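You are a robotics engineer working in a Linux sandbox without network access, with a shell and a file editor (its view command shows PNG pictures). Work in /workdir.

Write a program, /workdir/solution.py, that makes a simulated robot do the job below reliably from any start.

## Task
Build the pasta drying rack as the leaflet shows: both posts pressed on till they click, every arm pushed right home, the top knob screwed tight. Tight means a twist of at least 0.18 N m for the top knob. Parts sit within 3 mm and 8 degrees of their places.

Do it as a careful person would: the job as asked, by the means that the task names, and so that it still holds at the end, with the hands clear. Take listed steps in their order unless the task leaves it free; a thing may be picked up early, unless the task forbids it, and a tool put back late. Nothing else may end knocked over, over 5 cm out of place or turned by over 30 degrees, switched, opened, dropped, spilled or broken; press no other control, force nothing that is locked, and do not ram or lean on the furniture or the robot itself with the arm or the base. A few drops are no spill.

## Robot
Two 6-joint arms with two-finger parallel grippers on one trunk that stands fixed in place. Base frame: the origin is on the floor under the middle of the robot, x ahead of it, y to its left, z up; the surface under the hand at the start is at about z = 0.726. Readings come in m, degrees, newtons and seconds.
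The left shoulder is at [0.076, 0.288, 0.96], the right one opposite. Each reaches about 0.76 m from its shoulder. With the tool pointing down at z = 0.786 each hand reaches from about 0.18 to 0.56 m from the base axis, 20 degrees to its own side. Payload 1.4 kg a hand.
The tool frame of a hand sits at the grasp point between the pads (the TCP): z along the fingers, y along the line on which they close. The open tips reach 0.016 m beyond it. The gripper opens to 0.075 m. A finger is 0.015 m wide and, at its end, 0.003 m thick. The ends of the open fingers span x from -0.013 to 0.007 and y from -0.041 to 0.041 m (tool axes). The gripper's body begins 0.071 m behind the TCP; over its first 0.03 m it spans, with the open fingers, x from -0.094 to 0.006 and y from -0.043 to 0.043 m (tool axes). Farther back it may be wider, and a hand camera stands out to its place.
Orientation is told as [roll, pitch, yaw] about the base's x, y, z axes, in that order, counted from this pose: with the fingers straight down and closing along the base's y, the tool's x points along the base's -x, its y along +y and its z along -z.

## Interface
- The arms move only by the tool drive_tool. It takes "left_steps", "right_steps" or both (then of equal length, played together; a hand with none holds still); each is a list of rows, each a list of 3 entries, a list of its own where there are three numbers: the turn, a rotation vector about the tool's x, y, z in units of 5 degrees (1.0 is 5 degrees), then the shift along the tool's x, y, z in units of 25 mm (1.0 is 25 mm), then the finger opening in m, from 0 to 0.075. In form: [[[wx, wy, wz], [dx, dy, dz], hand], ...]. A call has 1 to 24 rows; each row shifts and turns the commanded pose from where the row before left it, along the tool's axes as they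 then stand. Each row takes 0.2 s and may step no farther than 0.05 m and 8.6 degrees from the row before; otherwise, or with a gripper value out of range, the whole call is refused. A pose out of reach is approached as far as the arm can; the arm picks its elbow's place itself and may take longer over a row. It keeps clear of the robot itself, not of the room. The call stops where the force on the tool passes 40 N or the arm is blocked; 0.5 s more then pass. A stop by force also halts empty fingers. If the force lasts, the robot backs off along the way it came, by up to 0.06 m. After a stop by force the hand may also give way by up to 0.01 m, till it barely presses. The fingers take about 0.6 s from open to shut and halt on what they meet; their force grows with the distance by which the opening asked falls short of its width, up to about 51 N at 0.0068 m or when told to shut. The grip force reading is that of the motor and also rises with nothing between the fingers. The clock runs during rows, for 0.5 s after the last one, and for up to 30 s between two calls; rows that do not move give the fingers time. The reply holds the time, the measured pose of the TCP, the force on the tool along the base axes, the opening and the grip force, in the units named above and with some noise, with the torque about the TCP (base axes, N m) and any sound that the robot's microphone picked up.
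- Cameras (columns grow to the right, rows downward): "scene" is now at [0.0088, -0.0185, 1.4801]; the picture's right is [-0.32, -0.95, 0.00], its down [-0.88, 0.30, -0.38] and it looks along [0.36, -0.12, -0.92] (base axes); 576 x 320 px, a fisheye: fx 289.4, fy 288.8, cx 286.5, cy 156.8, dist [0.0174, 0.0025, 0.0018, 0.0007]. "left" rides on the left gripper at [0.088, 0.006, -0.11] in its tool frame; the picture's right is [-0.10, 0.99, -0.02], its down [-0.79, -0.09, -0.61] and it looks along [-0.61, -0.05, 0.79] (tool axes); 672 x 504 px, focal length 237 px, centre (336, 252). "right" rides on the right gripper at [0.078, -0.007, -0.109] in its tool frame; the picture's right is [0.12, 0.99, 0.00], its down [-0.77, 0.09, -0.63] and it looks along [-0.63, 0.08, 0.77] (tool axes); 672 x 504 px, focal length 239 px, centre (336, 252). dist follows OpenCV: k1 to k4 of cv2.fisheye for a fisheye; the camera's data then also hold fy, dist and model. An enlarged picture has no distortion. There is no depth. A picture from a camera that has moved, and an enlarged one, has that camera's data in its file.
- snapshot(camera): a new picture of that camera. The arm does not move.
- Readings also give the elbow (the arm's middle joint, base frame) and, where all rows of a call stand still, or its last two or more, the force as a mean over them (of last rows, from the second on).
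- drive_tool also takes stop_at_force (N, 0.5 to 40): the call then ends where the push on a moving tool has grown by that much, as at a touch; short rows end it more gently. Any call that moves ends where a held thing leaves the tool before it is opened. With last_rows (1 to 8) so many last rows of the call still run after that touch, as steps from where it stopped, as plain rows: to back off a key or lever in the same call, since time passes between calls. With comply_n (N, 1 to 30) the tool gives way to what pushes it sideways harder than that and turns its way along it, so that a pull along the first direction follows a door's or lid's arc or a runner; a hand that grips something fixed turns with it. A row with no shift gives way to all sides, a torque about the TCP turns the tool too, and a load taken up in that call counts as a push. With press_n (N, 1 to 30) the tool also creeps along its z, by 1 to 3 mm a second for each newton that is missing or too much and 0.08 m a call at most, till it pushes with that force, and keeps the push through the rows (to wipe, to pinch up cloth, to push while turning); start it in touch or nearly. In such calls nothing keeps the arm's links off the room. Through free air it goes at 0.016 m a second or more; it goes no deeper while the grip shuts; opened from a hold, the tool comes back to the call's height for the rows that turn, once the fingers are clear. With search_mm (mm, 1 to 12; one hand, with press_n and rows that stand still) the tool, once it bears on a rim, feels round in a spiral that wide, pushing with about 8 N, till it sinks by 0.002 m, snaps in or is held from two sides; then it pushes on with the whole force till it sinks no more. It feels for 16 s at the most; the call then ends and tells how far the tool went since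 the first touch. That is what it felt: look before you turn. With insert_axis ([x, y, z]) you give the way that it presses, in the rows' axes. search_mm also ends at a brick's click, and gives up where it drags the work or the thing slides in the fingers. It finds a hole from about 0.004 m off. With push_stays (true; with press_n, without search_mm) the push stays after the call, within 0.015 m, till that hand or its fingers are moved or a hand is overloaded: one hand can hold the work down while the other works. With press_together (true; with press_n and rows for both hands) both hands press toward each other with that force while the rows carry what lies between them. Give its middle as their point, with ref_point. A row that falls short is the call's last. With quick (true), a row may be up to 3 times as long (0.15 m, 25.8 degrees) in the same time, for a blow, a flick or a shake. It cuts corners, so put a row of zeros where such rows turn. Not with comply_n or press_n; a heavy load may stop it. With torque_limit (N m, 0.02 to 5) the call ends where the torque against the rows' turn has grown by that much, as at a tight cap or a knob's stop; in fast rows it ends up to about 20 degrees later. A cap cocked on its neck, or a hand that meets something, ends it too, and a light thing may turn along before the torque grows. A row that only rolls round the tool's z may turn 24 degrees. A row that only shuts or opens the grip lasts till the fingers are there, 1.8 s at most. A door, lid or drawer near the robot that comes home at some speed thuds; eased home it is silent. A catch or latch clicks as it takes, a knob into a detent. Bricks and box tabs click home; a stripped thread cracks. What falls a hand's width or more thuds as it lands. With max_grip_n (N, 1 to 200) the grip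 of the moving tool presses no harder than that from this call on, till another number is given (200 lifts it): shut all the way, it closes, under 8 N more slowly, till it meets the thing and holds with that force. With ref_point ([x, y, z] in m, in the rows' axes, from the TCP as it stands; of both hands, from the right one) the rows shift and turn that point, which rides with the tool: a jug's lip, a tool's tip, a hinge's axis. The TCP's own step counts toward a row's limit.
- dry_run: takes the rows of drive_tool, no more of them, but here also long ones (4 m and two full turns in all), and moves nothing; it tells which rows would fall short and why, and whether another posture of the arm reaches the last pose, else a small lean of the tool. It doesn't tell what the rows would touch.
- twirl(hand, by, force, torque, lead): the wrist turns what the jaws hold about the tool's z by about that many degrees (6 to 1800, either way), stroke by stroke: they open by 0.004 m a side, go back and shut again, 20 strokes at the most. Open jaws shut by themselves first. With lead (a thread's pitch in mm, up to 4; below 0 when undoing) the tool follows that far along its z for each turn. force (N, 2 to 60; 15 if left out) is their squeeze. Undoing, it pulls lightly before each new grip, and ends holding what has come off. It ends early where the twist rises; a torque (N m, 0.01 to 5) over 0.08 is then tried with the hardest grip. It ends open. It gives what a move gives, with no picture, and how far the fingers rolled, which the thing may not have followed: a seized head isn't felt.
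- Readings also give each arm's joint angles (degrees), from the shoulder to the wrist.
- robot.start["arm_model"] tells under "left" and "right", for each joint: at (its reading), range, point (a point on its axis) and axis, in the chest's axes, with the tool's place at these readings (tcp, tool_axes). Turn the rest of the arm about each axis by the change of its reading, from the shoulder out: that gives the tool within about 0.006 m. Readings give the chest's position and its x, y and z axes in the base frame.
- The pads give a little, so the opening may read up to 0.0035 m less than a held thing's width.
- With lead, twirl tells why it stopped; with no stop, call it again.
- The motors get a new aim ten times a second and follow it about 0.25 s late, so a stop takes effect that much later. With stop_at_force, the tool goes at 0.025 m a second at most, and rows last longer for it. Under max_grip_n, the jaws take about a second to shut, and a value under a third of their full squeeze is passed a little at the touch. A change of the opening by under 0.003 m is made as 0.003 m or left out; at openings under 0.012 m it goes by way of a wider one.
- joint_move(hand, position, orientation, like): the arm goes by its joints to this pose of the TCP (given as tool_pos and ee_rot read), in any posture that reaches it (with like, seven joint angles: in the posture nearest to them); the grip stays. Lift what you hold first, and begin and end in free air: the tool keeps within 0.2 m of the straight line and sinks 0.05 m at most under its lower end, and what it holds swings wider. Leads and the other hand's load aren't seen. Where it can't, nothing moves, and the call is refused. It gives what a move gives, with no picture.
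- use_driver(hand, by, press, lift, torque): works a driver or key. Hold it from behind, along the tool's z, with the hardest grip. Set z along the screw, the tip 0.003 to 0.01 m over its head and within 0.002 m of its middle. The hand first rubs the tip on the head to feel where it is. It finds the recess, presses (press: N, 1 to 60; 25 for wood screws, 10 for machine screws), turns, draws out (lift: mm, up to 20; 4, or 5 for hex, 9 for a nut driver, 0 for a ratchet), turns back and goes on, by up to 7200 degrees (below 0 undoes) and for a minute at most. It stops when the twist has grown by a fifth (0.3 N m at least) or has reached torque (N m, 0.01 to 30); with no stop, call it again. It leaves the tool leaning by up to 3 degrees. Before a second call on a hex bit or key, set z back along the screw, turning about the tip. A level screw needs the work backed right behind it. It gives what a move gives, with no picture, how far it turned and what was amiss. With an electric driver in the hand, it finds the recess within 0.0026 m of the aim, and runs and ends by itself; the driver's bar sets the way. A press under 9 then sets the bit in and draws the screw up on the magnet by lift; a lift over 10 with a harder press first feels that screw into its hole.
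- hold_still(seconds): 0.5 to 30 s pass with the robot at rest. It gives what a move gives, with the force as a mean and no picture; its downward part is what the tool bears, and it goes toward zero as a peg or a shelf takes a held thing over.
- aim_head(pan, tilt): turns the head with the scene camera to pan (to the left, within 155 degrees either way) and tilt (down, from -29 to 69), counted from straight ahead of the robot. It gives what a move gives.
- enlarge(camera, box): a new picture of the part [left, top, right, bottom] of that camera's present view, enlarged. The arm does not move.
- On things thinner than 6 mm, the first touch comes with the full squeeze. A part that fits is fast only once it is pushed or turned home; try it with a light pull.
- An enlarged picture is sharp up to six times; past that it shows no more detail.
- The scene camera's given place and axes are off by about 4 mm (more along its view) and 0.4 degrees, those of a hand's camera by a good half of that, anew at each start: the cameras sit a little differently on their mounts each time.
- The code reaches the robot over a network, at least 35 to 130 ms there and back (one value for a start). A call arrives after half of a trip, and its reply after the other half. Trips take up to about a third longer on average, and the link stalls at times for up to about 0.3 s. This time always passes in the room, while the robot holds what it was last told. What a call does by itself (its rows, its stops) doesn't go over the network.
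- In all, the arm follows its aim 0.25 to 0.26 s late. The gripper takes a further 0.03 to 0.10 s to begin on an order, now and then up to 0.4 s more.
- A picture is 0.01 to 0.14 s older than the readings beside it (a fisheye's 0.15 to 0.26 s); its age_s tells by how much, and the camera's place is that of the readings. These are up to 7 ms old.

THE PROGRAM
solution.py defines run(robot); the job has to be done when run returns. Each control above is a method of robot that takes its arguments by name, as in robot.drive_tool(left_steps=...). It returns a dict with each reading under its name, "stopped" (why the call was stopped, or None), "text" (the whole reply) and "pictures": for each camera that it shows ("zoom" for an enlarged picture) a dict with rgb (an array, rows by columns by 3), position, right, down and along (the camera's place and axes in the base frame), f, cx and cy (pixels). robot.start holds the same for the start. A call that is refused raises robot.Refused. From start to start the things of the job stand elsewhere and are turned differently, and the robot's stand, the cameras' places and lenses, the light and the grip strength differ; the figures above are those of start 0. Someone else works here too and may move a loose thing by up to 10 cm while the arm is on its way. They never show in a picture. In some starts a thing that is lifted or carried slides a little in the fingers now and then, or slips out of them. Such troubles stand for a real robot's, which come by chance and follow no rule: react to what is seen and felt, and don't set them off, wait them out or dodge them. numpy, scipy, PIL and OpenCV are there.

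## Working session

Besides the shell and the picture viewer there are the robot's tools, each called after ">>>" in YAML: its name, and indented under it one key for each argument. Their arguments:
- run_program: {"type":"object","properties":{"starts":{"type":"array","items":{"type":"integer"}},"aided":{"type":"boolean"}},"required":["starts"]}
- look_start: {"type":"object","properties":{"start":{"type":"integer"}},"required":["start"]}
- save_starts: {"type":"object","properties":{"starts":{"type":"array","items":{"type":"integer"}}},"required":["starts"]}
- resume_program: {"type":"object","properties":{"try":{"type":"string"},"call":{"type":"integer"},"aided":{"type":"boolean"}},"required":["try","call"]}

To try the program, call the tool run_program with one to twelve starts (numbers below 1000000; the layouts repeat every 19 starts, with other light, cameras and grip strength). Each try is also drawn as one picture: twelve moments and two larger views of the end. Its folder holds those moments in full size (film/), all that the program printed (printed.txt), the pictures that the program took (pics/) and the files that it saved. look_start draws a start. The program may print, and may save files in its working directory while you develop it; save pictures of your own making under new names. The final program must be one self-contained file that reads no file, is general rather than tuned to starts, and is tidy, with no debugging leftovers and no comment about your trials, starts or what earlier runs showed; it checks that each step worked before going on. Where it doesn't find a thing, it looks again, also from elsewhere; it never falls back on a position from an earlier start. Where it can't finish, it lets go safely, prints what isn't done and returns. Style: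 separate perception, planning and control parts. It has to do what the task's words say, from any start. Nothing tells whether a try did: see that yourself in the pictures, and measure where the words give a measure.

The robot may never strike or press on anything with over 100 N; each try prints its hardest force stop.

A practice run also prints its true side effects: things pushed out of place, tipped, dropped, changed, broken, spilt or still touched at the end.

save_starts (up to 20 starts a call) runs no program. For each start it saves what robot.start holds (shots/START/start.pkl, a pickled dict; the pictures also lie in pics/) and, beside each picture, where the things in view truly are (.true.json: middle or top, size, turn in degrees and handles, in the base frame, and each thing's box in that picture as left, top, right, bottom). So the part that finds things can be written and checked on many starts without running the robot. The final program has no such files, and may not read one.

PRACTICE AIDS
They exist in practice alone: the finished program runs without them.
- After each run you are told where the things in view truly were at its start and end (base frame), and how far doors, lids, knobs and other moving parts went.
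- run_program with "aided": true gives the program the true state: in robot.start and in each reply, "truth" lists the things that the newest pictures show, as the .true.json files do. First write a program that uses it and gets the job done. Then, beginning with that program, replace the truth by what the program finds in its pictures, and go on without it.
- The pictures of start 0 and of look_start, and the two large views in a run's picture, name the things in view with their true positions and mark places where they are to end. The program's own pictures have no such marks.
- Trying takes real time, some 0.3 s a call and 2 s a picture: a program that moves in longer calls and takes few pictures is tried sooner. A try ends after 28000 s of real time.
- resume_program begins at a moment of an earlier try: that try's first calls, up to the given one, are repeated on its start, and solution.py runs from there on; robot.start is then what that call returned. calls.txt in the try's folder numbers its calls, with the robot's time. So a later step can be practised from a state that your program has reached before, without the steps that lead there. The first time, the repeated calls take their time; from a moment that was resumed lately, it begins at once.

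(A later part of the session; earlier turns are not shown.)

>>> run_program:
  starts: [285,286,287,288,289,291,294,298,299,300,301,302]

```text
start 285: the program ran to its end; ended at 2097 s after 1248 calls; force stops 0; side effects: none; picture: runs/057_start285/film.png
truly, at the start (base frame, m): rack foot middle [0.36, -0.001, 0.751], turned -114.0 degrees; six-sided hub middle [0.606, -0.023, 0.743], turned -156.0 degrees; drying arm middle [0.446, 0.141, 0.749], turned 167.0 degrees; drying arm middle [0.455, 0.178, 0.749], turned 167.0 degrees; drying arm middle [0.464, 0.216, 0.749], turned 167.0 degrees; drying arm middle [0.473, 0.254, 0.749], turned 167.0 degrees; drying arm middle [0.482, 0.292, 0.749], turned 167.0 degrees; drying arm middle [0.491, 0.329, 0.749], turned 167.0 degrees; six-sided hub middle [0.503, -0.329, 0.747], turned -67.0 degrees; drying arm middle [0.377, -0.147, 0.749], turned 167.0 degrees; drying arm middle [0.368, -0.185, 0.749], turned 167.0 degrees; drying arm middle [0.359, -0.222, 0.749], turned 167.0 degrees; drying arm middle [0.35, -0.26, 0.749], turned 167.0 degrees; drying arm middle [0.341, -0.298, 0.749], turned 167.0 degrees; drying arm middle [0.332, -0.336, 0.749], turned 167.0 degrees; long post middle [0.524, -0.03, 0.748], turned 167.0 degrees
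truly, at the end (base frame, m): rack foot middle [0.341, 0.011, 0.751], turned -92.0 degrees; six-sided hub middle [0.341, 0.011, 0.904], turned -29.0 degrees; drying arm middle [0.34, 0.091, 0.909], turned 90.0 degrees; drying arm middle [0.271, 0.051, 0.909], turned 150.0 degrees; drying arm middle [0.271, -0.03, 0.909], turned -150.0 degrees; drying arm middle [0.26, 0.016, 0.971], turned 176.0 degrees; drying arm middle [0.296, -0.057, 0.971], turned -124.0 degrees; drying arm middle [0.375, -0.062, 0.97], turned -65.0 degrees; six-sided hub middle [0.341, 0.011, 0.965], turned 117.0 degrees; drying arm middle [0.341, -0.07, 0.909], turned -90.0 degrees; drying arm middle [0.41, -0.029, 0.91], turned -30.0 degrees; drying arm middle [0.41, 0.051, 0.91], turned 30.0 degrees; drying arm middle [0.421, 0.004, 0.97], turned -5.0 degrees; drying arm middle [0.385, 0.078, 0.97], turned 56.0 degrees; drying arm middle [0.305, 0.083, 0.971], turned -64.0 degrees; long post middle [0.341, 0.011, 0.84], turned -93.0 degrees
Setback: the short post isn't where it was put.
The rack is built: 2 posts clicked, the knob took 0.41 N m, and no part stands over 0.9 mm proud of its seat.

start 286: the program ran to its end; ended at 2076 s after 1368 calls; force stops 0; side effects: none; picture: runs/057_start286/film.png
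truly, at the start (base frame, m): rack foot middle [0.348, -0.105, 0.759], turned 73.0 degrees; six-sided hub middle [0.53, -0.269, 0.751], turned -111.0 degrees; drying arm middle [0.398, -0.022, 0.757], turned 163.0 degrees; drying arm middle [0.409, 0.016, 0.757], turned 163.0 degrees; drying arm middle [0.421, 0.053, 0.757], turned 163.0 degrees; drying arm middle [0.432, 0.091, 0.757], turned -16.0 degrees; drying arm middle [0.443, 0.129, 0.757], turned 163.0 degrees; drying arm middle [0.454, 0.166, 0.757], turned 163.0 degrees; six-sided hub middle [0.42, -0.497, 0.755], turned -42.0 degrees; drying arm middle [0.313, -0.308, 0.757], turned 163.0 degrees; drying arm middle [0.302, -0.346, 0.757], turned 163.0 degrees; drying arm middle [0.296, -0.37, 0.757], turned 163.0 degrees; drying arm middle [0.279, -0.421, 0.757], turned 163.0 degrees; drying arm middle [0.268, -0.459, 0.757], turned -16.0 degrees; drying arm middle [0.257, -0.496, 0.757], turned 163.0 degrees; long post middle [0.468, -0.198, 0.756], turned -16.0 degrees
truly, at the end (base frame, m): rack foot middle [0.321, -0.135, 0.759], turned -179.0 degrees; six-sided hub middle [0.32, -0.135, 0.914], turned 63.0 degrees; drying arm middle [0.284, -0.208, 0.92], turned -117.0 degrees; drying arm middle [0.239, -0.14, 0.919], turned -176.0 degrees; drying arm middle [0.275, -0.067, 0.92], turned 124.0 degrees; drying arm middle [0.248, -0.098, 0.981], turned -27.0 degrees; drying arm middle [0.317, -0.054, 0.982], turned 93.0 degrees; drying arm middle [0.39, -0.092, 0.982], turned 32.0 degrees; six-sided hub middle [0.321, -0.135, 0.976], turned 93.0 degrees; drying arm middle [0.356, -0.062, 0.919], turned -116.0 degrees; drying arm middle [0.402, -0.13, 0.92], turned -177.0 degrees; drying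 arm middle [0.365, -0.203, 0.92], turned 123.0 degrees; drying arm middle [0.393, -0.173, 0.981], turned 152.0 degrees; drying arm middle [0.325, -0.216, 0.981], turned -87.0 degrees; drying arm middle [0.25, -0.176, 0.981], turned -150.0 degrees; long post middle [0.321, -0.135, 0.85], turned -117.0 degrees
Setback: a pose was out of reach.
The rack is built: 2 posts clicked, the knob took 0.42 N m, and no part stands over 1.3 mm proud of its seat.

start 287: the program ran to its end; ended at 2075 s after 1273 calls; force stops 0; side effects: none; picture: runs/057_start287/film.png
truly, at the start (base frame, m): rack foot middle [0.304, 0.129, 0.752], turned -24.0 degrees; six-sided hub middle [0.389, 0.441, 0.748], turned -113.0 degrees; drying arm middle [0.287, 0.302, 0.75], turned -161.0 degrees; drying arm middle [0.274, 0.339, 0.75], turned -161.0 degrees; drying arm middle [0.262, 0.377, 0.75], turned -161.0 degrees; drying arm middle [0.249, 0.414, 0.75], turned -161.0 degrees; drying arm middle [0.236, 0.451, 0.75], turned -161.0 degrees; drying arm middle [0.223, 0.488, 0.75], turned -161.0 degrees; six-sided hub middle [0.552, -0.066, 0.748], turned 59.0 degrees; drying arm middle [0.385, 0.02, 0.75], turned -161.0 degrees; drying arm middle [0.397, -0.017, 0.75], turned -161.0 degrees; drying arm middle [0.41, -0.055, 0.75], turned -161.0 degrees; drying arm middle [0.423, -0.092, 0.75], turned -161.0 degrees; drying arm middle [0.447, -0.125, 0.75], turned 19.0 degrees; drying arm middle [0.449, -0.166, 0.75], turned -161.0 degrees; long post middle [0.446, 0.199, 0.749], turned 19.0 degrees
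truly, at the end (base frame, m): rack foot middle [0.322, 0.149, 0.752], turned 72.0 degrees; six-sided hub middle [0.321, 0.149, 0.907], turned -49.0 degrees; drying arm middle [0.292, 0.073, 0.912], turned 68.0 degrees; drying arm middle [0.373, 0.086, 0.912], turned 129.0 degrees; drying arm middle [0.401, 0.164, 0.913], turned -170.0 degrees; drying arm middle [0.397, 0.12, 0.974], turned 159.0 degrees; drying arm middle [0.385, 0.199, 0.974], turned -142.0 degrees; drying arm middle [0.309, 0.229, 0.974], turned -82.0 degrees; six-sided hub middle [0.321, 0.149, 0.969], turned 39.0 degrees; drying arm middle [0.349, 0.226, 0.913], turned 70.0 degrees; drying arm middle [0.267, 0.21, 0.912], turned 132.0 degrees; drying arm middle [0.241, 0.134, 0.913], turned -170.0 degrees; drying arm middle [0.246, 0.179, 0.974], turned 158.0 degrees; drying arm middle [0.257, 0.099, 0.974], turned 37.0 degrees; drying arm middle [0.334, 0.068, 0.974], turned -82.0 degrees; long post middle [0.322, 0.149, 0.843], turned 69.0 degrees
Setback: a pose was out of reach.
The rack is built: 2 posts clicked, the knob took 0.29 N m, and no part stands over 1.4 mm proud of its seat.

start 288: the program ran to its end; ended at 1974 s after 1249 calls; force stops 0; side effects: none; picture: runs/057_start288/film.png
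truly, at the start (base frame, m): rack foot middle [0.268, -0.024, 0.756], turned 29.0 degrees; six-sided hub middle [0.564, 0.165, 0.752], turned 67.0 degrees; drying arm middle [0.37, 0.075, 0.754], turned 166.0 degrees; drying arm middle [0.392, 0.112, 0.754], turned 166.0 degrees; drying arm middle [0.39, 0.155, 0.754], turned 166.0 degrees; drying arm middle [0.4, 0.195, 0.754], turned 166.0 degrees; drying arm middle [0.41, 0.235, 0.754], turned 165.0 degrees; drying arm middle [0.42, 0.276, 0.754], turned -14.0 degrees; six-sided hub middle [0.452, -0.411, 0.748], turned -8.0 degrees; drying arm middle [0.293, -0.231, 0.754], turned 166.0 degrees; drying arm middle [0.283, -0.272, 0.754], turned 166.0 degrees; drying arm middle [0.273, -0.312, 0.754], turned 166.0 degrees; drying arm middle [0.262, -0.352, 0.754], turned 166.0 degrees; drying arm middle [0.252, -0.392, 0.754], turned 166.0 degrees; drying arm middle [0.242, -0.432, 0.754], turned 166.0 degrees; long post middle [0.452, -0.108, 0.752], turned 166.0 degrees
truly, at the end (base frame, m): rack foot middle [0.318, -0.066, 0.756], turned -107.0 degrees; six-sided hub middle [0.318, -0.066, 0.919], turned -169.0 degrees; drying arm middle [0.288, -0.147, 0.926], turned -111.0 degrees; drying arm middle [0.234, -0.081, 0.925], turned -170.0 degrees; drying arm middle [0.263, 0.0, 0.926], turned 130.0 degrees; drying arm middle [0.239, -0.033, 0.991], turned 157.0 degrees; drying arm middle [0.307, 0.019, 0.991], turned 97.0 degrees; drying arm middle [0.386, -0.014, 0.991], turned -143.0 degrees; six-sided hub middle [0.318, -0.066, 0.985], turned 98.0 degrees; drying arm middle [0.347, 0.015, 0.925], turned -110.0 degrees; drying arm middle [0.403, -0.05, 0.925], turned -169.0 degrees; drying arm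 middle [0.374, -0.131, 0.925], turned 131.0 degrees; drying arm middle [0.397, -0.099, 0.99], turned 157.0 degrees; drying arm middle [0.33, -0.151, 0.991], turned 98.0 degrees; drying arm middle [0.25, -0.119, 0.99], turned 38.0 degrees; long post middle [0.318, -0.066, 0.851], turned 69.0 degrees
The rack is built: 2 posts clicked, the knob took 0.46 N m, and no part stands over 0.9 mm proud of its seat.

start 289: the program ran to its end; ended at 2016 s after 1284 calls; force stops 0; side effects: none; picture: runs/057_start289/film.png
truly, at the start (base frame, m): rack foot middle [0.251, -0.113, 0.756], turned 86.0 degrees; six-sided hub middle [0.502, 0.149, 0.752], turned 141.0 degrees; drying arm middle [0.329, 0.032, 0.754], turned 170.0 degrees; drying arm middle [0.347, 0.069, 0.754], turned 170.0 degrees; drying arm middle [0.339, 0.095, 0.754], turned 170.0 degrees; drying arm middle [0.35, 0.149, 0.754], turned 170.0 degrees; drying arm middle [0.358, 0.187, 0.754], turned 170.0 degrees; drying arm middle [0.365, 0.226, 0.754], turned 170.0 degrees; six-sided hub middle [0.404, -0.468, 0.752], turned -119.0 degrees; drying arm middle [0.274, -0.264, 0.754], turned 170.0 degrees; drying arm middle [0.267, -0.303, 0.754], turned 170.0 degrees; drying arm middle [0.26, -0.342, 0.754], turned -11.0 degrees; drying arm middle [0.253, -0.381, 0.754], turned 170.0 degrees; drying arm middle [0.245, -0.42, 0.754], turned 170.0 degrees; drying arm middle [0.238, -0.458, 0.754], turned 170.0 degrees; long post middle [0.418, -0.137, 0.753], turned 169.0 degrees
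truly, at the end (base frame, m): rack foot middle [0.292, -0.11, 0.756], turned -166.0 degrees; six-sided hub middle [0.292, -0.11, 0.912], turned -110.0 degrees; drying arm middle [0.211, -0.124, 0.917], turned -170.0 degrees; drying arm middle [0.238, -0.048, 0.917], turned 131.0 degrees; drying arm middle [0.321, -0.033, 0.917], turned 69.0 degrees; drying arm middle [0.272, -0.03, 0.98], turned 103.0 degrees; drying arm middle [0.351, -0.053, 0.98], turned 44.0 degrees; drying arm middle [0.37, -0.133, 0.98], turned -17.0 degrees; six-sided hub middle [0.292, -0.11, 0.974], turned 44.0 degrees; drying arm middle [0.372, -0.096, 0.917], turned -170.0 degrees; drying arm middle [0.343, -0.174, 0.918], turned 128.0 degrees; drying arm middle [0.262, -0.187, 0.918], turned -111.0 degrees; drying arm middle [0.31, -0.19, 0.979], turned 103.0 degrees; drying arm middle [0.231, -0.165, 0.98], turned 42.0 degrees; drying arm middle [0.213, -0.086, 0.979], turned -17.0 degrees; long post middle [0.292, -0.11, 0.847], turned -169.0 degrees
The rack is built: 2 posts clicked, the knob took 0.41 N m, and no part stands over 1.3 mm proud of its seat.

start 291: the program ran to its end; ended at 2664 s after 1633 calls; force stops 0; side effects: none; picture: runs/057_start291/film.png
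truly, at the start (base frame, m): rack foot middle [0.294, -0.028, 0.743], turned -176.0 degrees; six-sided hub middle [0.471, 0.249, 0.735], turned -112.0 degrees; drying arm middle [0.275, 0.093, 0.741], turned -177.0 degrees; drying arm middle [0.272, 0.134, 0.741], turned -177.0 degrees; drying arm middle [0.27, 0.176, 0.741], turned -177.0 degrees; drying arm middle [0.267, 0.218, 0.741], turned -177.0 degrees; drying arm middle [0.265, 0.259, 0.741], turned -177.0 degrees; drying arm middle [0.262, 0.301, 0.741], turned -177.0 degrees; six-sided hub middle [0.5, -0.308, 0.736], turned -12.0 degrees; drying arm middle [0.293, -0.225, 0.741], turned -177.0 degrees; drying arm middle [0.296, -0.266, 0.741], turned -177.0 degrees; drying arm middle [0.298, -0.308, 0.741], turned -177.0 degrees; drying arm middle [0.301, -0.35, 0.741], turned -177.0 degrees; drying arm middle [0.303, -0.391, 0.741], turned -177.0 degrees; drying arm middle [0.306, -0.433, 0.741], turned 3.0 degrees; long post middle [0.407, -0.059, 0.74], turned -177.0 degrees
truly, at the end (base frame, m): rack foot middle [0.301, -0.063, 0.743], turned 124.0 degrees; six-sided hub middle [0.301, -0.063, 0.974], turned -23.0 degrees; drying arm middle [0.35, -0.134, 0.913], turned 125.0 degrees; drying arm middle [0.264, -0.141, 0.914], turned 65.0 degrees; drying arm middle [0.215, -0.069, 0.914], turned 4.0 degrees; drying arm middle [0.232, -0.114, 0.98], turned 36.0 degrees; drying arm middle [0.222, -0.028, 0.98], turned -23.0 degrees; drying arm middle [0.29, 0.023, 0.979], turned -83.0 degrees; six-sided hub middle [0.301, -0.063, 0.908], turned -175.0 degrees; drying arm middle [0.252, 0.009, 0.915], turned -56.0 degrees; drying arm middle [0.338, 0.016, 0.914], turned -115.0 degrees; drying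 arm middle [0.387, -0.056, 0.914], turned -176.0 degrees; drying arm middle [0.371, -0.011, 0.98], turned -144.0 degrees; drying arm middle [0.381, -0.096, 0.98], turned 157.0 degrees; drying arm middle [0.314, -0.148, 0.98], turned 99.0 degrees; long post middle [0.301, -0.063, 0.84], turned 125.0 degrees
Setback: stopped in row 7 (left hand): the held thing left the tool; the commanded pose is now the measured one.
Setback: the knob and its seat aren't both seen.
Setback: the right hand can't reach along its line.
Setback: the knob isn't where it was.
Setback: the knob has slipped.
Setback: the right hand can't reach along its line.
Setback: the knob isn't where it was.
The rack is built: 2 posts clicked, the knob took 0.32 N m, and no part stands over 1.0 mm proud of its seat.

start 294: the program ran to its end; ended at 2047 s after 1270 calls; force stops 0; side effects: none; picture: runs/057_start294/film.png
truly, at the start (base frame, m): rack foot middle [0.379, 0.124, 0.753], turned -2.0 degrees; six-sided hub middle [0.476, 0.52, 0.749], turned -78.0 degrees; drying arm middle [0.411, 0.289, 0.75], turned -164.0 degrees; drying arm middle [0.4, 0.328, 0.75], turned -164.0 degrees; drying arm middle [0.388, 0.367, 0.75], turned -164.0 degrees; drying arm middle [0.377, 0.407, 0.75], turned -164.0 degrees; drying arm middle [0.365, 0.446, 0.75], turned -164.0 degrees; drying arm middle [0.354, 0.486, 0.75], turned -164.0 degrees; six-sided hub middle [0.686, -0.208, 0.749], turned -15.0 degrees; drying arm middle [0.498, -0.012, 0.75], turned -164.0 degrees; drying arm middle [0.509, -0.051, 0.75], turned -164.0 degrees; drying arm middle [0.521, -0.09, 0.75], turned -164.0 degrees; drying arm middle [0.532, -0.13, 0.75], turned -164.0 degrees; drying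 arm middle [0.544, -0.169, 0.75], turned -164.0 degrees; drying arm middle [0.555, -0.209, 0.75], turned -164.0 degrees; long post middle [0.572, 0.172, 0.749], turned 50.0 degrees
truly, at the end (base frame, m): rack foot middle [0.411, 0.102, 0.753], turned -125.0 degrees; six-sided hub middle [0.411, 0.102, 0.979], turned 20.0 degrees; drying arm middle [0.326, 0.113, 0.92], turned 173.0 degrees; drying arm middle [0.363, 0.032, 0.92], turned -124.0 degrees; drying arm middle [0.441, 0.022, 0.92], turned -70.0 degrees; drying arm middle [0.396, 0.019, 0.985], turned -100.0 degrees; drying arm middle [0.476, 0.047, 0.985], turned -40.0 degrees; drying arm middle [0.49, 0.134, 0.984], turned 22.0 degrees; six-sided hub middle [0.411, 0.102, 0.915], turned 113.0 degrees; drying arm middle [0.496, 0.092, 0.92], turned -7.0 degrees; drying arm middle [0.464, 0.169, 0.921], turned 51.0 degrees; drying arm middle [0.379, 0.181, 0.921], turned 111.0 degrees; drying arm middle [0.426, 0.186, 0.984], turned 79.0 degrees; drying arm middle [0.346, 0.158, 0.985], turned 139.0 degrees; drying arm middle [0.331, 0.074, 0.985], turned -161.0 degrees; long post middle [0.411, 0.102, 0.847], turned 52.0 degrees
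Setback: stopped in row 7 (left hand): the held thing left the tool; the commanded pose is now the measured one.
Setback: a pose was out of reach.
The rack is built: 2 posts clicked, the knob took 0.49 N m, and no part stands over 2.6 mm proud of its seat.

start 298: the program ran to its end; ended at 1943 s after 1165 calls; force stops 0; side effects: none; picture: runs/057_start298/film.png
truly, at the start (base frame, m): rack foot middle [0.434, 0.064, 0.744], turned 35.0 degrees; six-sided hub middle [0.642, 0.145, 0.737], turned -83.0 degrees; drying arm middle [0.451, 0.224, 0.742], turned 0.0 degrees; drying arm middle [0.451, 0.264, 0.742], turned -180.0 degrees; drying arm middle [0.457, 0.287, 0.742], turned -180.0 degrees; drying arm middle [0.45, 0.344, 0.742], turned -180.0 degrees; drying arm middle [0.45, 0.385, 0.742], turned -180.0 degrees; drying arm middle [0.45, 0.425, 0.742], turned -180.0 degrees; six-sided hub middle [0.647, -0.07, 0.736], turned -100.0 degrees; drying arm middle [0.451, -0.083, 0.742], turned -180.0 degrees; drying arm middle [0.451, -0.123, 0.742], turned -180.0 degrees; drying arm middle [0.451, -0.163, 0.742], turned -180.0 degrees; drying arm middle [0.451, -0.204, 0.742], turned -180.0 degrees; drying arm middle [0.451, -0.244, 0.742], turned -180.0 degrees; drying arm middle [0.451, -0.284, 0.742], turned -180.0 degrees; long post middle [0.571, 0.071, 0.741], turned -180.0 degrees
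truly, at the end (base frame, m): rack foot middle [0.388, 0.055, 0.744], turned -60.0 degrees; six-sided hub middle [0.388, 0.055, 0.903], turned 1.0 degrees; drying arm middle [0.305, 0.053, 0.908], turned 1.0 degrees; drying arm middle [0.348, -0.018, 0.908], turned -119.0 degrees; drying arm middle [0.431, -0.017, 0.908], turned -59.0 degrees; drying arm middle [0.386, -0.028, 0.972], turned -91.0 degrees; drying arm middle [0.459, 0.012, 0.971], turned -31.0 degrees; drying arm middle [0.461, 0.095, 0.972], turned 28.0 degrees; six-sided hub middle [0.388, 0.055, 0.966], turned 149.0 degrees; drying arm middle [0.472, 0.055, 0.909], turned 0.0 degrees; drying arm middle [0.43, 0.127, 0.908], turned 60.0 degrees; drying arm middle [0.345, 0.127, 0.908], turned 121.0 degrees; drying arm middle [0.39, 0.139, 0.972], turned 88.0 degrees; drying arm middle [0.317, 0.099, 0.972], turned 148.0 degrees; drying arm middle [0.314, 0.016, 0.972], turned -153.0 degrees; long post middle [0.388, 0.055, 0.837], turned 119.0 degrees
The rack is built: 2 posts clicked, the knob took 0.47 N m, and no part stands over 1.1 mm proud of its seat.

start 299: the program ran to its end; ended at 1958 s after 1253 calls; force stops 0; side effects: none; picture: runs/057_start299/film.png
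truly, at the start (base frame, m): rack foot middle [0.359, -0.046, 0.741], turned 94.0 degrees; six-sided hub middle [0.583, 0.257, 0.737], turned 61.0 degrees; drying arm middle [0.424, 0.144, 0.739], turned 168.0 degrees; drying arm middle [0.432, 0.184, 0.739], turned 168.0 degrees; drying arm middle [0.441, 0.224, 0.739], turned 168.0 degrees; drying arm middle [0.449, 0.263, 0.739], turned 168.0 degrees; drying arm middle [0.457, 0.303, 0.739], turned 168.0 degrees; drying arm middle [0.465, 0.343, 0.739], turned 168.0 degrees; six-sided hub middle [0.447, -0.404, 0.737], turned -61.0 degrees; drying arm middle [0.362, -0.158, 0.739], turned 168.0 degrees; drying arm middle [0.354, -0.198, 0.739], turned 168.0 degrees; drying arm middle [0.346, -0.237, 0.739], turned 168.0 degrees; drying arm middle [0.337, -0.277, 0.739], turned 168.0 degrees; drying arm middle [0.329, -0.317, 0.739], turned 168.0 degrees; drying arm middle [0.321, -0.356, 0.739], turned 168.0 degrees; long post middle [0.511, -0.031, 0.738], turned -12.0 degrees
truly, at the end (base frame, m): rack foot middle [0.346, 0.006, 0.741], turned -7.0 degrees; six-sided hub middle [0.346, 0.006, 0.901], turned 172.0 degrees; drying arm middle [0.263, 0.018, 0.907], turned 171.0 degrees; drying arm middle [0.294, -0.06, 0.907], turned -129.0 degrees; drying arm middle [0.377, -0.073, 0.907], turned -69.0 degrees; drying arm middle [0.331, -0.077, 0.971], turned -100.0 degrees; drying arm middle [0.41, -0.048, 0.971], turned -40.0 degrees; drying arm middle [0.425, 0.034, 0.971], turned 20.0 degrees; six-sided hub middle [0.346, 0.006, 0.965], turned -100.0 degrees; drying arm middle [0.429, -0.006, 0.906], turned -8.0 degrees; drying arm middle [0.397, 0.072, 0.907], turned 52.0 degrees; drying arm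 middle [0.315, 0.084, 0.907], turned 112.0 degrees; drying arm middle [0.362, 0.088, 0.971], turned 79.0 degrees; drying arm middle [0.283, 0.061, 0.971], turned -42.0 degrees; drying arm middle [0.267, -0.022, 0.971], turned 19.0 degrees; long post middle [0.346, 0.006, 0.835], turned 172.0 degrees
The rack is built: 2 posts clicked, the knob took 0.49 N m, and no part stands over 1.1 mm proud of its seat.

start 300: the program ran to its end; ended at 2016 s after 1322 calls; force stops 0; side effects: none; picture: runs/057_start300/film.png
truly, at the start (base frame, m): rack foot middle [0.244, 0.078, 0.748], turned 105.0 degrees; six-sided hub middle [0.449, 0.412, 0.744], turned 90.0 degrees; drying arm middle [0.313, 0.211, 0.745], turned -168.0 degrees; drying arm middle [0.305, 0.251, 0.745], turned -168.0 degrees; drying arm middle [0.296, 0.292, 0.745], turned -168.0 degrees; drying arm middle [0.288, 0.333, 0.745], turned -168.0 degrees; drying arm middle [0.28, 0.373, 0.745], turned -168.0 degrees; drying arm middle [0.271, 0.414, 0.745], turned -168.0 degrees; six-sided hub middle [0.544, -0.215, 0.744], turned -53.0 degrees; drying arm middle [0.377, -0.098, 0.745], turned -168.0 degrees; drying arm middle [0.385, -0.139, 0.745], turned -168.0 degrees; drying arm middle [0.393, -0.179, 0.745], turned -168.0 degrees; drying arm middle [0.402, -0.22, 0.745], turned -168.0 degrees; drying arm middle [0.41, -0.26, 0.745], turned -168.0 degrees; drying arm middle [0.419, -0.301, 0.745], turned -168.0 degrees; long post middle [0.465, 0.095, 0.744], turned 79.0 degrees
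truly, at the end (base frame, m): rack foot middle [0.294, 0.032, 0.748], turned -80.0 degrees; six-sided hub middle [0.294, 0.032, 0.976], turned -48.0 degrees; drying arm middle [0.212, 0.056, 0.917], turned -17.0 degrees; drying arm middle [0.273, 0.115, 0.917], turned -76.0 degrees; drying arm middle [0.356, 0.092, 0.917], turned -136.0 degrees; drying arm middle [0.321, 0.114, 0.981], turned -108.0 degrees; drying arm middle [0.378, 0.049, 0.983], turned -169.0 degrees; drying arm middle [0.351, -0.033, 0.981], turned 131.0 degrees; six-sided hub middle [0.294, 0.032, 0.911], turned 105.0 degrees; drying arm middle [0.377, 0.008, 0.917], turned -16.0 degrees; drying arm middle [0.315, -0.051, 0.916], turned -76.0 degrees; drying arm middle [0.232, -0.028, 0.917], turned -136.0 degrees; drying arm middle [0.267, -0.049, 0.983], turned -109.0 degrees; drying arm middle [0.21, 0.015, 0.983], turned -169.0 degrees; drying arm middle [0.238, 0.097, 0.982], turned 131.0 degrees; long post middle [0.294, 0.032, 0.843], turned -19.0 degrees
The rack is built: 2 posts clicked, the knob took 0.49 N m, and no part stands over 1.6 mm proud of its seat.

start 301: the program ran to its end; ended at 2003 s after 1313 calls; force stops 0; side effects: none; picture: runs/057_start301/film.png
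truly, at the start (base frame, m): rack foot middle [0.251, 0.048, 0.753], turned 20.0 degrees; six-sided hub middle [0.5, 0.338, 0.744], turned 176.0 degrees; drying arm middle [0.293, 0.197, 0.75], turned -170.0 degrees; drying arm middle [0.298, 0.248, 0.75], turned -179.0 degrees; drying arm middle [0.297, 0.289, 0.75], turned -179.0 degrees; drying arm middle [0.296, 0.33, 0.75], turned -179.0 degrees; drying arm middle [0.296, 0.371, 0.75], turned -179.0 degrees; drying arm middle [0.295, 0.413, 0.75], turned 1.0 degrees; six-sided hub middle [0.466, -0.195, 0.749], turned 63.0 degrees; drying arm middle [0.304, -0.108, 0.75], turned -179.0 degrees; drying arm middle [0.305, -0.149, 0.75], turned -179.0 degrees; drying arm middle [0.305, -0.19, 0.75], turned -179.0 degrees; drying arm middle [0.306, -0.232, 0.75], turned -179.0 degrees; drying arm middle [0.307, -0.273, 0.75], turned -179.0 degrees; drying arm middle [0.307, -0.314, 0.75], turned -179.0 degrees; long post middle [0.424, 0.051, 0.749], turned -179.0 degrees
truly, at the end (base frame, m): rack foot middle [0.298, 0.033, 0.753], turned 35.0 degrees; six-sided hub middle [0.298, 0.033, 0.981], turned -119.0 degrees; drying arm middle [0.221, 0.069, 0.921], turned -25.0 degrees; drying arm middle [0.228, -0.016, 0.921], turned 34.0 degrees; drying arm middle [0.307, -0.052, 0.921], turned 96.0 degrees; drying arm middle [0.256, -0.041, 0.986], turned 60.0 degrees; drying arm middle [0.341, -0.041, 0.986], turned 120.0 degrees; drying arm middle [0.384, 0.033, 0.986], turned 0.0 degrees; six-sided hub middle [0.298, 0.033, 0.916], turned -144.0 degrees; drying arm middle [0.376, -0.002, 0.922], turned 156.0 degrees; drying arm middle [0.368, 0.082, 0.922], turned -145.0 degrees; drying arm middle [0.289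, 0.118, 0.921], turned -84.0 degrees; drying arm middle [0.34, 0.108, 0.986], turned -120.0 degrees; drying arm middle [0.255, 0.107, 0.986], turned -60.0 degrees; drying arm middle [0.213, 0.033, 0.986], turned 0.0 degrees; long post middle [0.298, 0.033, 0.848], turned -27.0 degrees
The rack is built: 2 posts clicked, the knob took 0.45 N m, and no part stands over 1.4 mm proud of its seat.

start 302: the program ran to its end; ended at 2010 s after 1241 calls; force stops 0; side effects: none; picture: runs/057_start302/film.png
truly, at the start (base frame, m): rack foot middle [0.455, 0.075, 0.756], turned 80.0 degrees; six-sided hub middle [0.641, 0.253, 0.752], turned 39.0 degrees; drying arm middle [0.503, 0.166, 0.754], turned 174.0 degrees; drying arm middle [0.507, 0.205, 0.754], turned 174.0 degrees; drying arm middle [0.511, 0.244, 0.754], turned 174.0 degrees; drying arm middle [0.515, 0.283, 0.754], turned 174.0 degrees; drying arm middle [0.52, 0.322, 0.754], turned 174.0 degrees; drying arm middle [0.524, 0.361, 0.754], turned 174.0 degrees; six-sided hub middle [0.608, -0.201, 0.752], turned 22.0 degrees; drying arm middle [0.471, -0.13, 0.754], turned -6.0 degrees; drying arm middle [0.467, -0.169, 0.754], turned 174.0 degrees; drying arm middle [0.463, -0.208, 0.754], turned 174.0 degrees; drying arm middle [0.458, -0.247, 0.754], turned 174.0 degrees; drying arm middle [0.454, -0.286, 0.754], turned 174.0 degrees; drying arm middle [0.45, -0.325, 0.754], turned 174.0 degrees; long post middle [0.603, 0.006, 0.753], turned 174.0 degrees
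truly, at the end (base frame, m): rack foot middle [0.416, 0.021, 0.756], turned 27.0 degrees; six-sided hub middle [0.416, 0.022, 0.973], turned 2.0 degrees; drying arm middle [0.346, -0.02, 0.916], turned -149.0 degrees; drying arm middle [0.345, 0.061, 0.917], turned 151.0 degrees; drying arm middle [0.414, 0.102, 0.917], turned 91.0 degrees; drying arm middle [0.373, 0.091, 0.978], turned 121.0 degrees; drying arm middle [0.454, 0.093, 0.978], turned 61.0 degrees; drying arm middle [0.497, 0.024, 0.978], turned 2.0 degrees; six-sided hub middle [0.416, 0.021, 0.911], turned 151.0 degrees; drying arm middle [0.486, 0.062, 0.917], turned -150.0 degrees; drying arm middle [0.486, -0.02, 0.917], turned -31.0 degrees; drying arm middle [0.416, -0.06, 0.917], turned -90.0 degrees; drying arm middle [0.458, -0.048, 0.978], turned -59.0 degrees; drying arm middle [0.377, -0.05, 0.978], turned -119.0 degrees; drying arm middle [0.335, 0.02, 0.978], turned -179.0 degrees; long post middle [0.416, 0.021, 0.847], turned 150.0 degrees
Setback: the short post isn't where it was.
Setback: no short post could be taken where it lay.
The rack is built: 2 posts clicked, the knob took 0.43 N m, and no part stands over 1.2 mm proud of its seat.
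```

```bash
cd /workdir && cp solution.py /tmp/solution_run057.py && cp -r src /tmp/src_run057 && cat src/f_eyes.py | sed -n 1,309p
```

```text
# ======================================================================================
# Perception: taking pictures and keeping the world up to date
# ======================================================================================


class Eyes:
    """Takes pictures and corrects the world's poses by them."""

    PLAY = spread(1.8, 0.5) + spread(0, (0.4, 0.4, 0.6), shift(-0.044, 0, -0.17))
    JOINT_ERRORS = np.array([1, 0.7, 0.7, 2, 2, 3]) * DEG
    ENOUGH = 0.62

    def __init__(self, link, world):
        self.link, self.world = link, world
        self.lenses = {name: (data["f"], np.array([data["cx"], data["cy"]]), np.array(data["rgb"].shape[1::-1]))
                       for name, data in link.start["pictures"].items()}

    def _enlarge(self, name, camera, middle, size):
        whole = self.lenses[name][2]
        size = np.minimum(size, whole)
        corner = np.clip(middle - size / 2, 0, whole - size)
        reply = self.link.call("enlarge", camera=name, box=[int(v) for v in (*corner, *(corner + size))])
        data = reply["pictures"]["zoom"]
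        if name == "scene":
            self.world.head.local = camera_pose(data)
        return Picture(data, camera)

    def shoot(self, hand, points, border=10 * MM):
        """A picture of these points from a hand's camera, or from the head if hand is None."""
        name, camera = (hand.name, hand.camera) if hand else ("scene", self.world.scene)
        f, centre, whole = self.lenses[name]
        local = place(inv(camera.world), points)
        plane = local[:, :2] / np.maximum(local[:, 2:], 0.01)
        pixels = np.clip(centre + f * (plane if hand else unit(plane) * np.arctan(norm(plane))[:, None]), 0, whole)
        aspect = np.array([1, 0.75 if hand else 1])
        wide = ((np.ptp(pixels, axis=0) + 2 * border * f / np.median(norm(local))) / aspect).max()
        return self._enlarge(name, camera, (pixels.min(0) + pixels.max(0)) / 2, max(wide, whole[0] / 6) * aspect)

    def aim(self, pan):
        self.link.call("aim_head", pan=pan, tilt=58)
        self.link.call("hold_still", seconds=0.5)

    def tiles(self):
        """Six enlarged pictures from the head that cover the table in front of the robot."""
        f, centre, _ = self.lenses["scene"]
        return [self._enlarge("scene", self.world.scene, centre + f * np.array([u, v]), np.full(2, 0.47 * f))
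                for u in (-0.43, 0, 0.43) for v in (-0.12, 0.19)]

    def find_board(self, pictures):
        """Finds roughly where the board lies. Tells whether it is seen."""
        world = self.world
        seen = PlanView(pictures, world.top).board()
        if seen:
            world.kit.resize(seen[1])
            world.board.local = seen[0] @ shift(-Kit.BOARD[0] * world.kit.mm * X)
        return seen is not None

    def first_survey(self):
        """Finds the board, the leaflet and the parts. Returns the pictures, or None if the work isn't seen."""
        world, pictures = self.world, self.tiles()
        world.parts = []
        if not self.find_board(pictures):
            return None
        survey = Survey(world, pictures)
        edge = survey.leaflet()
        world.leaflet = None if edge is None else Leaflet(edge)
        scale = survey.gauge()
        if scale is None:
            return None
        world.kit.resize(scale)
        Fit(pictures, [world.board], {world.board: spread((6, 6, 0), (0, 0, 1))}, world.bodies()).run()
        self.complete(survey)
        return pictures

    def missing(self):
        counts = {kind: count - sum(p.kind == kind for p in self.world.parts) for kind, count in Kit.COUNT.items()}
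        return {kind: count for kind, count in counts.items() if count}

    def complete(self, survey):
        for kind in ("foot", "long post", "arm", "hub", "knob", "short post"):
            if kind in self.missing():
                self.world.parts += survey.find(kind, self.missing()[kind])

    def resurvey(self):
        """Looks over the table anew, forgets the parts that aren't where they were, and searches for them."""
        world, pictures = self.world, self.tiles()
        Fit(pictures, [world.board], {world.board: spread((4, 4, 0), (0, 0, 0.7))}, world.bodies()).run()
        if not self.find_rack(pictures):
            raise Trouble("the rack isn't seen standing")
        for part in [part for part in world.parts if not part.home and world.carried(part) == [part]]:
            if part.chain()[-1] in world.parts:
                if part.parent:
                    self._slide(pictures, part)
                fit = Fit(pictures, [part], {part: 4 * self._play(part, 2)}, world.bodies()).run()
                if fit.denies(part, self.ENOUGH):
                    log("gone", part.kind, "%.2f %d" % (fit.certainty(part), fit.support()[1]))
                    world.forget(part)
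        self._find_seated(pictures)
        self.complete(Survey(world, pictures))

    def _find_seated(self, pictures):
        """Looks whether missing parts sit in the rack's free seats."""
        world = self.world
        for kind, under, seat in world.free_seats():
            part = Part(kind, world.kit, seat)
            part.parent, part.seat = under, seat
            if kind in self.missing() and self._slide(pictures, part) > Survey.SURE:
                log("found seated", kind, part.offset / MM)
                world.parts.append(part)

    def find_rack(self, pictures):
        """Finds the rack again once it is begun, also if it has been slid and turned. Returns False if it isn't seen."""
        if len(self.world.rack) < 2:
            return True
        foot, start = self.world.foot, self.world.foot.world
        for reach, enough in ((0, 0.8), (4, self.ENOUGH)):
            guesses = [shift(*slide, 0) @ start for slide in itertools.product(np.arange(-reach, reach + 1) * 0.03, repeat=2)]
            best_fit(pictures, foot, guesses, lambda _: foot.level_spread(9, 0.2, 0.2, 0), [self.world.plate])
            if self._find_turn(pictures, 28 + 15 * reach) > enough:
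                return True
        foot.world = start
        return False

    def _find_turn(self, pictures, most=28):
        """Finds how the rack is turned, within so many degrees. Returns the share of edges that agree."""
        world, foot, results = self.world, self.world.foot, []
        for guess in [foot.world @ turn(2, angle * DEG) for angle in range(-most, most + 1, 4)]:
            foot.world = guess
            fit = Fit(pictures, world.rack, {**self._hands_play(), foot: self._play(foot, 3)}, world.bodies()).run()
            results.append((fit.support()[0], foot.world))
            fit.undo()
        share, foot.world = max(results, key=lambda result: result[0])
        log("find turn", np.round([r[0] for r in results], 2))
        return share

    def sight(self, hand, tries=1):
        """Finds where a hand's camera is from the parts that it sees. Returns the picture and the joints, or None."""
        world = self.world
        whole = self.lenses[hand.name][2]
        picture = self._enlarge(hand.name, hand.camera, whole * (0.5, 0.42), whole * 0.55)
        bodies, results = world.parts + [world.board], []
        for error in [0, *np.random.default_rng(0).normal(0, self.JOINT_ERRORS, (tries - 1, 6))]:
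            hand.tool.world = hand.links(hand.joints + error)[-1]
            Fit([picture], bodies, {hand.tool: spread(5, 2)}, world.bodies()).run(tolerances=(3,))
            fit = Fit([picture], bodies, {hand.tool: spread(4, 1)}, world.bodies()).run()
            results.append((fit.support()[0], hand.tool.local))
            if results[-1][0] > 0.86:
                break
        share, best = max(results, key=lambda result: result[0])
        log("%.2f/%d" % (share, len(results)))
        hand.tool.local = best if share > 0.7 else np.eye(4)
        picture.camera = Node(hand.camera.world)
        picture.blockers = [Node(body.world, None, body.shape) for body in hand.bodies]
        return (picture, hand.joints) if share > 0.7 else None

    def calibrate(self, tiles, sights):
        """Finds the errors of the joints and the cameras, and the true size and place of the work.

        First all pictures are brought to agree with each other, then with the joints' readings.
        """
        world = self.world
        things = world.parts + [world.board]
        views = [(hand, *view) for hand in sights for view in sights[hand]]
        free = {part: loose_spread(part) / 4 for part in world.parts}
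        free.update({picture.camera: spread(4, 1) for _, picture, _ in views})
        free.update({world.scene: spread(6, 0.5), world.board: spread((2, 2, 0.2), (0.02, 0.02, 0.3))})
        Fit(tiles + [view[1] for view in views], things, free, [world.plate]).run(False, (1.0, 0.5, 0.3))

        def moved(T, x):
            lever = T[:3, 3] - centre
            return shift(centre + x[:3]) @ turn(2, x[3]) @ pose(T, lever * (1 + x[4]))

        def misfit(x):
            errors = dict(zip(world.hands, x[5:].reshape(2, 2, 6)))
            rows = [gap(inv(world.head.world) @ moved(world.scene.world, x)) / units(4.5, 0.4)]
            for hand, picture, joints in views:
                camera = hand.kinematics.forward(joints + errors[hand][0]) @ hand.camera.local @ nudge(errors[hand][1])
                rows.append(gap(inv(camera) @ moved(picture.camera.world, x)) / units(1.2, 0.3))
            for zero, mount in errors.values():
                rows += [zero / self.JOINT_ERRORS, mount / units(2, 0.25)]
            return np.concatenate(rows)

        centre = world.board.middle
        x = least_squares(misfit, np.zeros(29), x_scale=0.01, loss="cauchy", f_scale=3).x
        world.kit.resize(world.kit.mm / MM * (1 + x[4]))
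        for node in things + [world.scene] + [world.leaflet] * (world.leaflet is not None):
            node.world = moved(node.world, x)
        for hand, (zero, mount) in zip(world.hands, x[5:].reshape(2, 2, 6)):
            hand.zero, hand.camera.local, hand.tool.local = zero, hand.camera.local @ nudge(mount), np.eye(4)
            hand.update(self.link.reply)

    def _play(self, part, across):
        """How far a part may have moved against what carries it; the rack may have slid by across mm."""
        if part.parent is None:
            tall = len(self.world.carried(part)) > 1
            return part.level_spread(across, 0.2, 0.2, 0.5 * across) if tall else loose_spread(part) / 4
        if not isinstance(part.parent, Part):
            return spread((0.7, 0.3, 0.7), (0.7, 1.2, 0.7), inv(part.local))
        if part.kind == "arm":
            return spread((0.2, 0.2, 0.5 if part.home else 1.5), (0.8, 0.8, 0))
        return spread((0.15, 0.15, 0.15 if part.home else 1), (0.2, 0.2, 1))

    def _hands_play(self):
        return {hand.tool: self.PLAY for hand in self.world.hands}

    def _fit(self, pictures, parts, across, steady=(), first=True):
        """Fits these parts of the rack and in the hands; steady names the nodes that have hardly moved since the last look.

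        If its hubs and arms don't agree, the rack may have turned.
        """
        free = {**self._hands_play(), **{part: self._play(part, across) for part in parts}}
        free.update({node: free[node] / 7 for node in steady})
        fit = Fit(pictures, parts, free, self.world.bodies()).run()
        show(fit)
        share, count = fit.support([part for part in self.world.rack if part.kind in ("hub", "arm") and part.home])
        if first and share < 0.72 and count > 30:
            fit.undo()
            self._find_turn(pictures)
            return self._fit(pictures, parts, across, steady, False)
        return fit

    def _rephase(self, pictures, part):
        """Finds anew how a part with six-sided ends is turned about its own axis."""
        if part.kind in ("foot", "long post", "short post"):
            guesses = [part.world @ turn(2, angle * DEG) for angle in (0, -10, 10, -20, 20, 30)]
            best_fit(pictures, part, guesses, lambda _: spread(0.3, (0.2, 0.2, 6)), self.world.bodies(), False)

    def locate(self, hand, part, unsure=1):
        """Looks at a loose part from the hand above it, and if need be from the head too. Forgets it if it isn't about there."""
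        world, pictures = self.world, []
        for eye, play in ((hand, self._play(part, 2) * unsure ** 2), (None, part.level_spread(5, 4, 5, 8))):
            pictures.append(self.shoot(eye, part.corners, 25 * MM))
            fit = Fit(pictures, world.parts + [world.board], {hand.tool: self.PLAY, part: play}, world.bodies()).run()
            show(fit)
            log("locate", part.kind, sup(fit, [part], None), "%.2f" % fit.certainty(part), mm(hand.tool.local))
            if fit.certainty(part) >= self.ENOUGH:
                self._rephase(pictures, part)
                return True
            fit.undo()
        world.doubt(part)
        return False

    def _needed(self, part, start):
        """The share of a held part's edges that has to agree: less if it still sits in the fingers as at the start."""
        return 0.45 if norm(difference(part.local, start) / units(2.5, 5)) < 1 else self.ENOUGH

    def in_hand(self, hand, anew=False):
        """Finds how the held part sits in the fingers, also after it has slid. Tells whether it was seen.

        The hand's camera hardly sees a tilt between the fingers, so the head helps to choose among the guesses.
        """
        part, blockers = hand.held, self.world.bodies()
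        pictures, start = [self.shoot(hand, part.corners, 15 * MM)], part.local
        unsure = lambda _: spread((2, 0.7, 2), (1.5, 3, 1.5), inv(part.local))
        share = best_fit(pictures, part, [part.world], unsure, blockers)
        if share < 0.85 or anew:
            slips = itertools.product((0, -10, 10, -20, 20), ((0, 0), (0, 5), (0, -5), (-8, 0), (8, 0), (-16, 0), (16, 0)))
            guesses = [hand.tool.world @ shift(drop * MM * Z) @ turn(1, tilt * DEG) @ start @ shift(slide * MM * Z)
                       for tilt, (slide, drop) in slips]
            both = pictures + [self.shoot(None, part.corners, 30 * MM)]
            best_fit(both, part, guesses, unsure, blockers, favour=0.07, also=self._hands_play())
            share = best_fit(pictures, part, [part.world], lambda _: self._play(part, 0), blockers, False)
        log("in hand", part.kind, "%.2f" % share, mm(inv(start) @ part.local))
        if share < self._needed(part, start):
            part.local = start
            return False
        return True

    def mating(self, mate, across=2, steady=False):
        """Measures a held part against its seat. Tells whether both were seen, and neither picture speaks against that."""
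        world, part, start = self.world, mate.part, mate.part.local
        axis = place(mate.home, np.outer((mate.entry - 0.05, mate.entry + 0.04), Z))
        pictures = [self.shoot(mate.hand, axis, 28 * MM), self.shoot(None, np.r_[axis, part.corners], 25 * MM)]
        fit = self._fit(pictures, world.rack + [part], across, [mate.hand.tool, part] * steady)
        log("look", sup(fit, world.rack, [part]), (mate.offset / units(1, 1)).round(1), "doubt %.2f" % (fit.doubt(part, mate.under, part.world[:3, 3]) / MM), (world.foot.middle / MM).round(1))
        views = [fit.support(bodies, picture) for bodies in (world.rack, [part]) for picture in pictures]
        if (fit.support([part])[0] < self._needed(part, start) or fit.support(world.rack)[0] < self.ENOUGH
                or any(share < 0.5 and count > 25 for share, count in views)):
            fit.undo()
            return False
        return True

    def _slide(self, pictures, part):
        """Finds how deep a part sits in its seat, where it may have sunk by itself. Returns the share of edges that agree."""
        home, entry = part.parent.world @ part.seat, part.kit.entry(part.kind, part.parent.kind)
        guesses = [part.world] + [home @ shift(height * Z) for height in np.arange(0, entry, 4 * MM)]
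        return best_fit(pictures, part, guesses, lambda _: 4 * self._play(part, 0), self.world.bodies(), favour=0.1)

    def rack(self, hands=(), across=2):
        """Looks at the whole rack from the head and from these hands. Tells whether all of it is there."""
        rack = self.world.rack
        points = np.vstack([part.corners for part in rack])
        top = points[points[:, 2] > points[:, 2].max() - 0.06]
        pictures = [self.shoot(hand, top) for hand in hands] + [self.shoot(None, points)]
        fit = self._fit(pictures, rack, across)
        doubtful = [part for part in rack if part.parent and not part.home and fit.denies(part, 0.75)]
        if doubtful:
            fit.undo()
            self._fit(pictures, [part for part in rack if part not in doubtful], across)
            for part in doubtful:
                self._slide(pictures, part)
            fit = self._fit(pictures, rack, across)
        log("rack", sup(fit, rack), (self.world.foot.middle / MM).round(1), *[p.kind[:3] + "%.1f" % (p.offset[2] / MM) + ("" if p.home else "(%.2f,%.2f,%d)" % (fit.certainty(p), *fit.support([p], rims=True))) for p in rack if p.parent])
        for part in rack:
            part.gauged = fit.gauges(part)
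        if fit.support()[0] < self.ENOUGH or any(fit.denies(part, 0.5) for part in doubtful):
            fit.undo()
            return False
        return True
```

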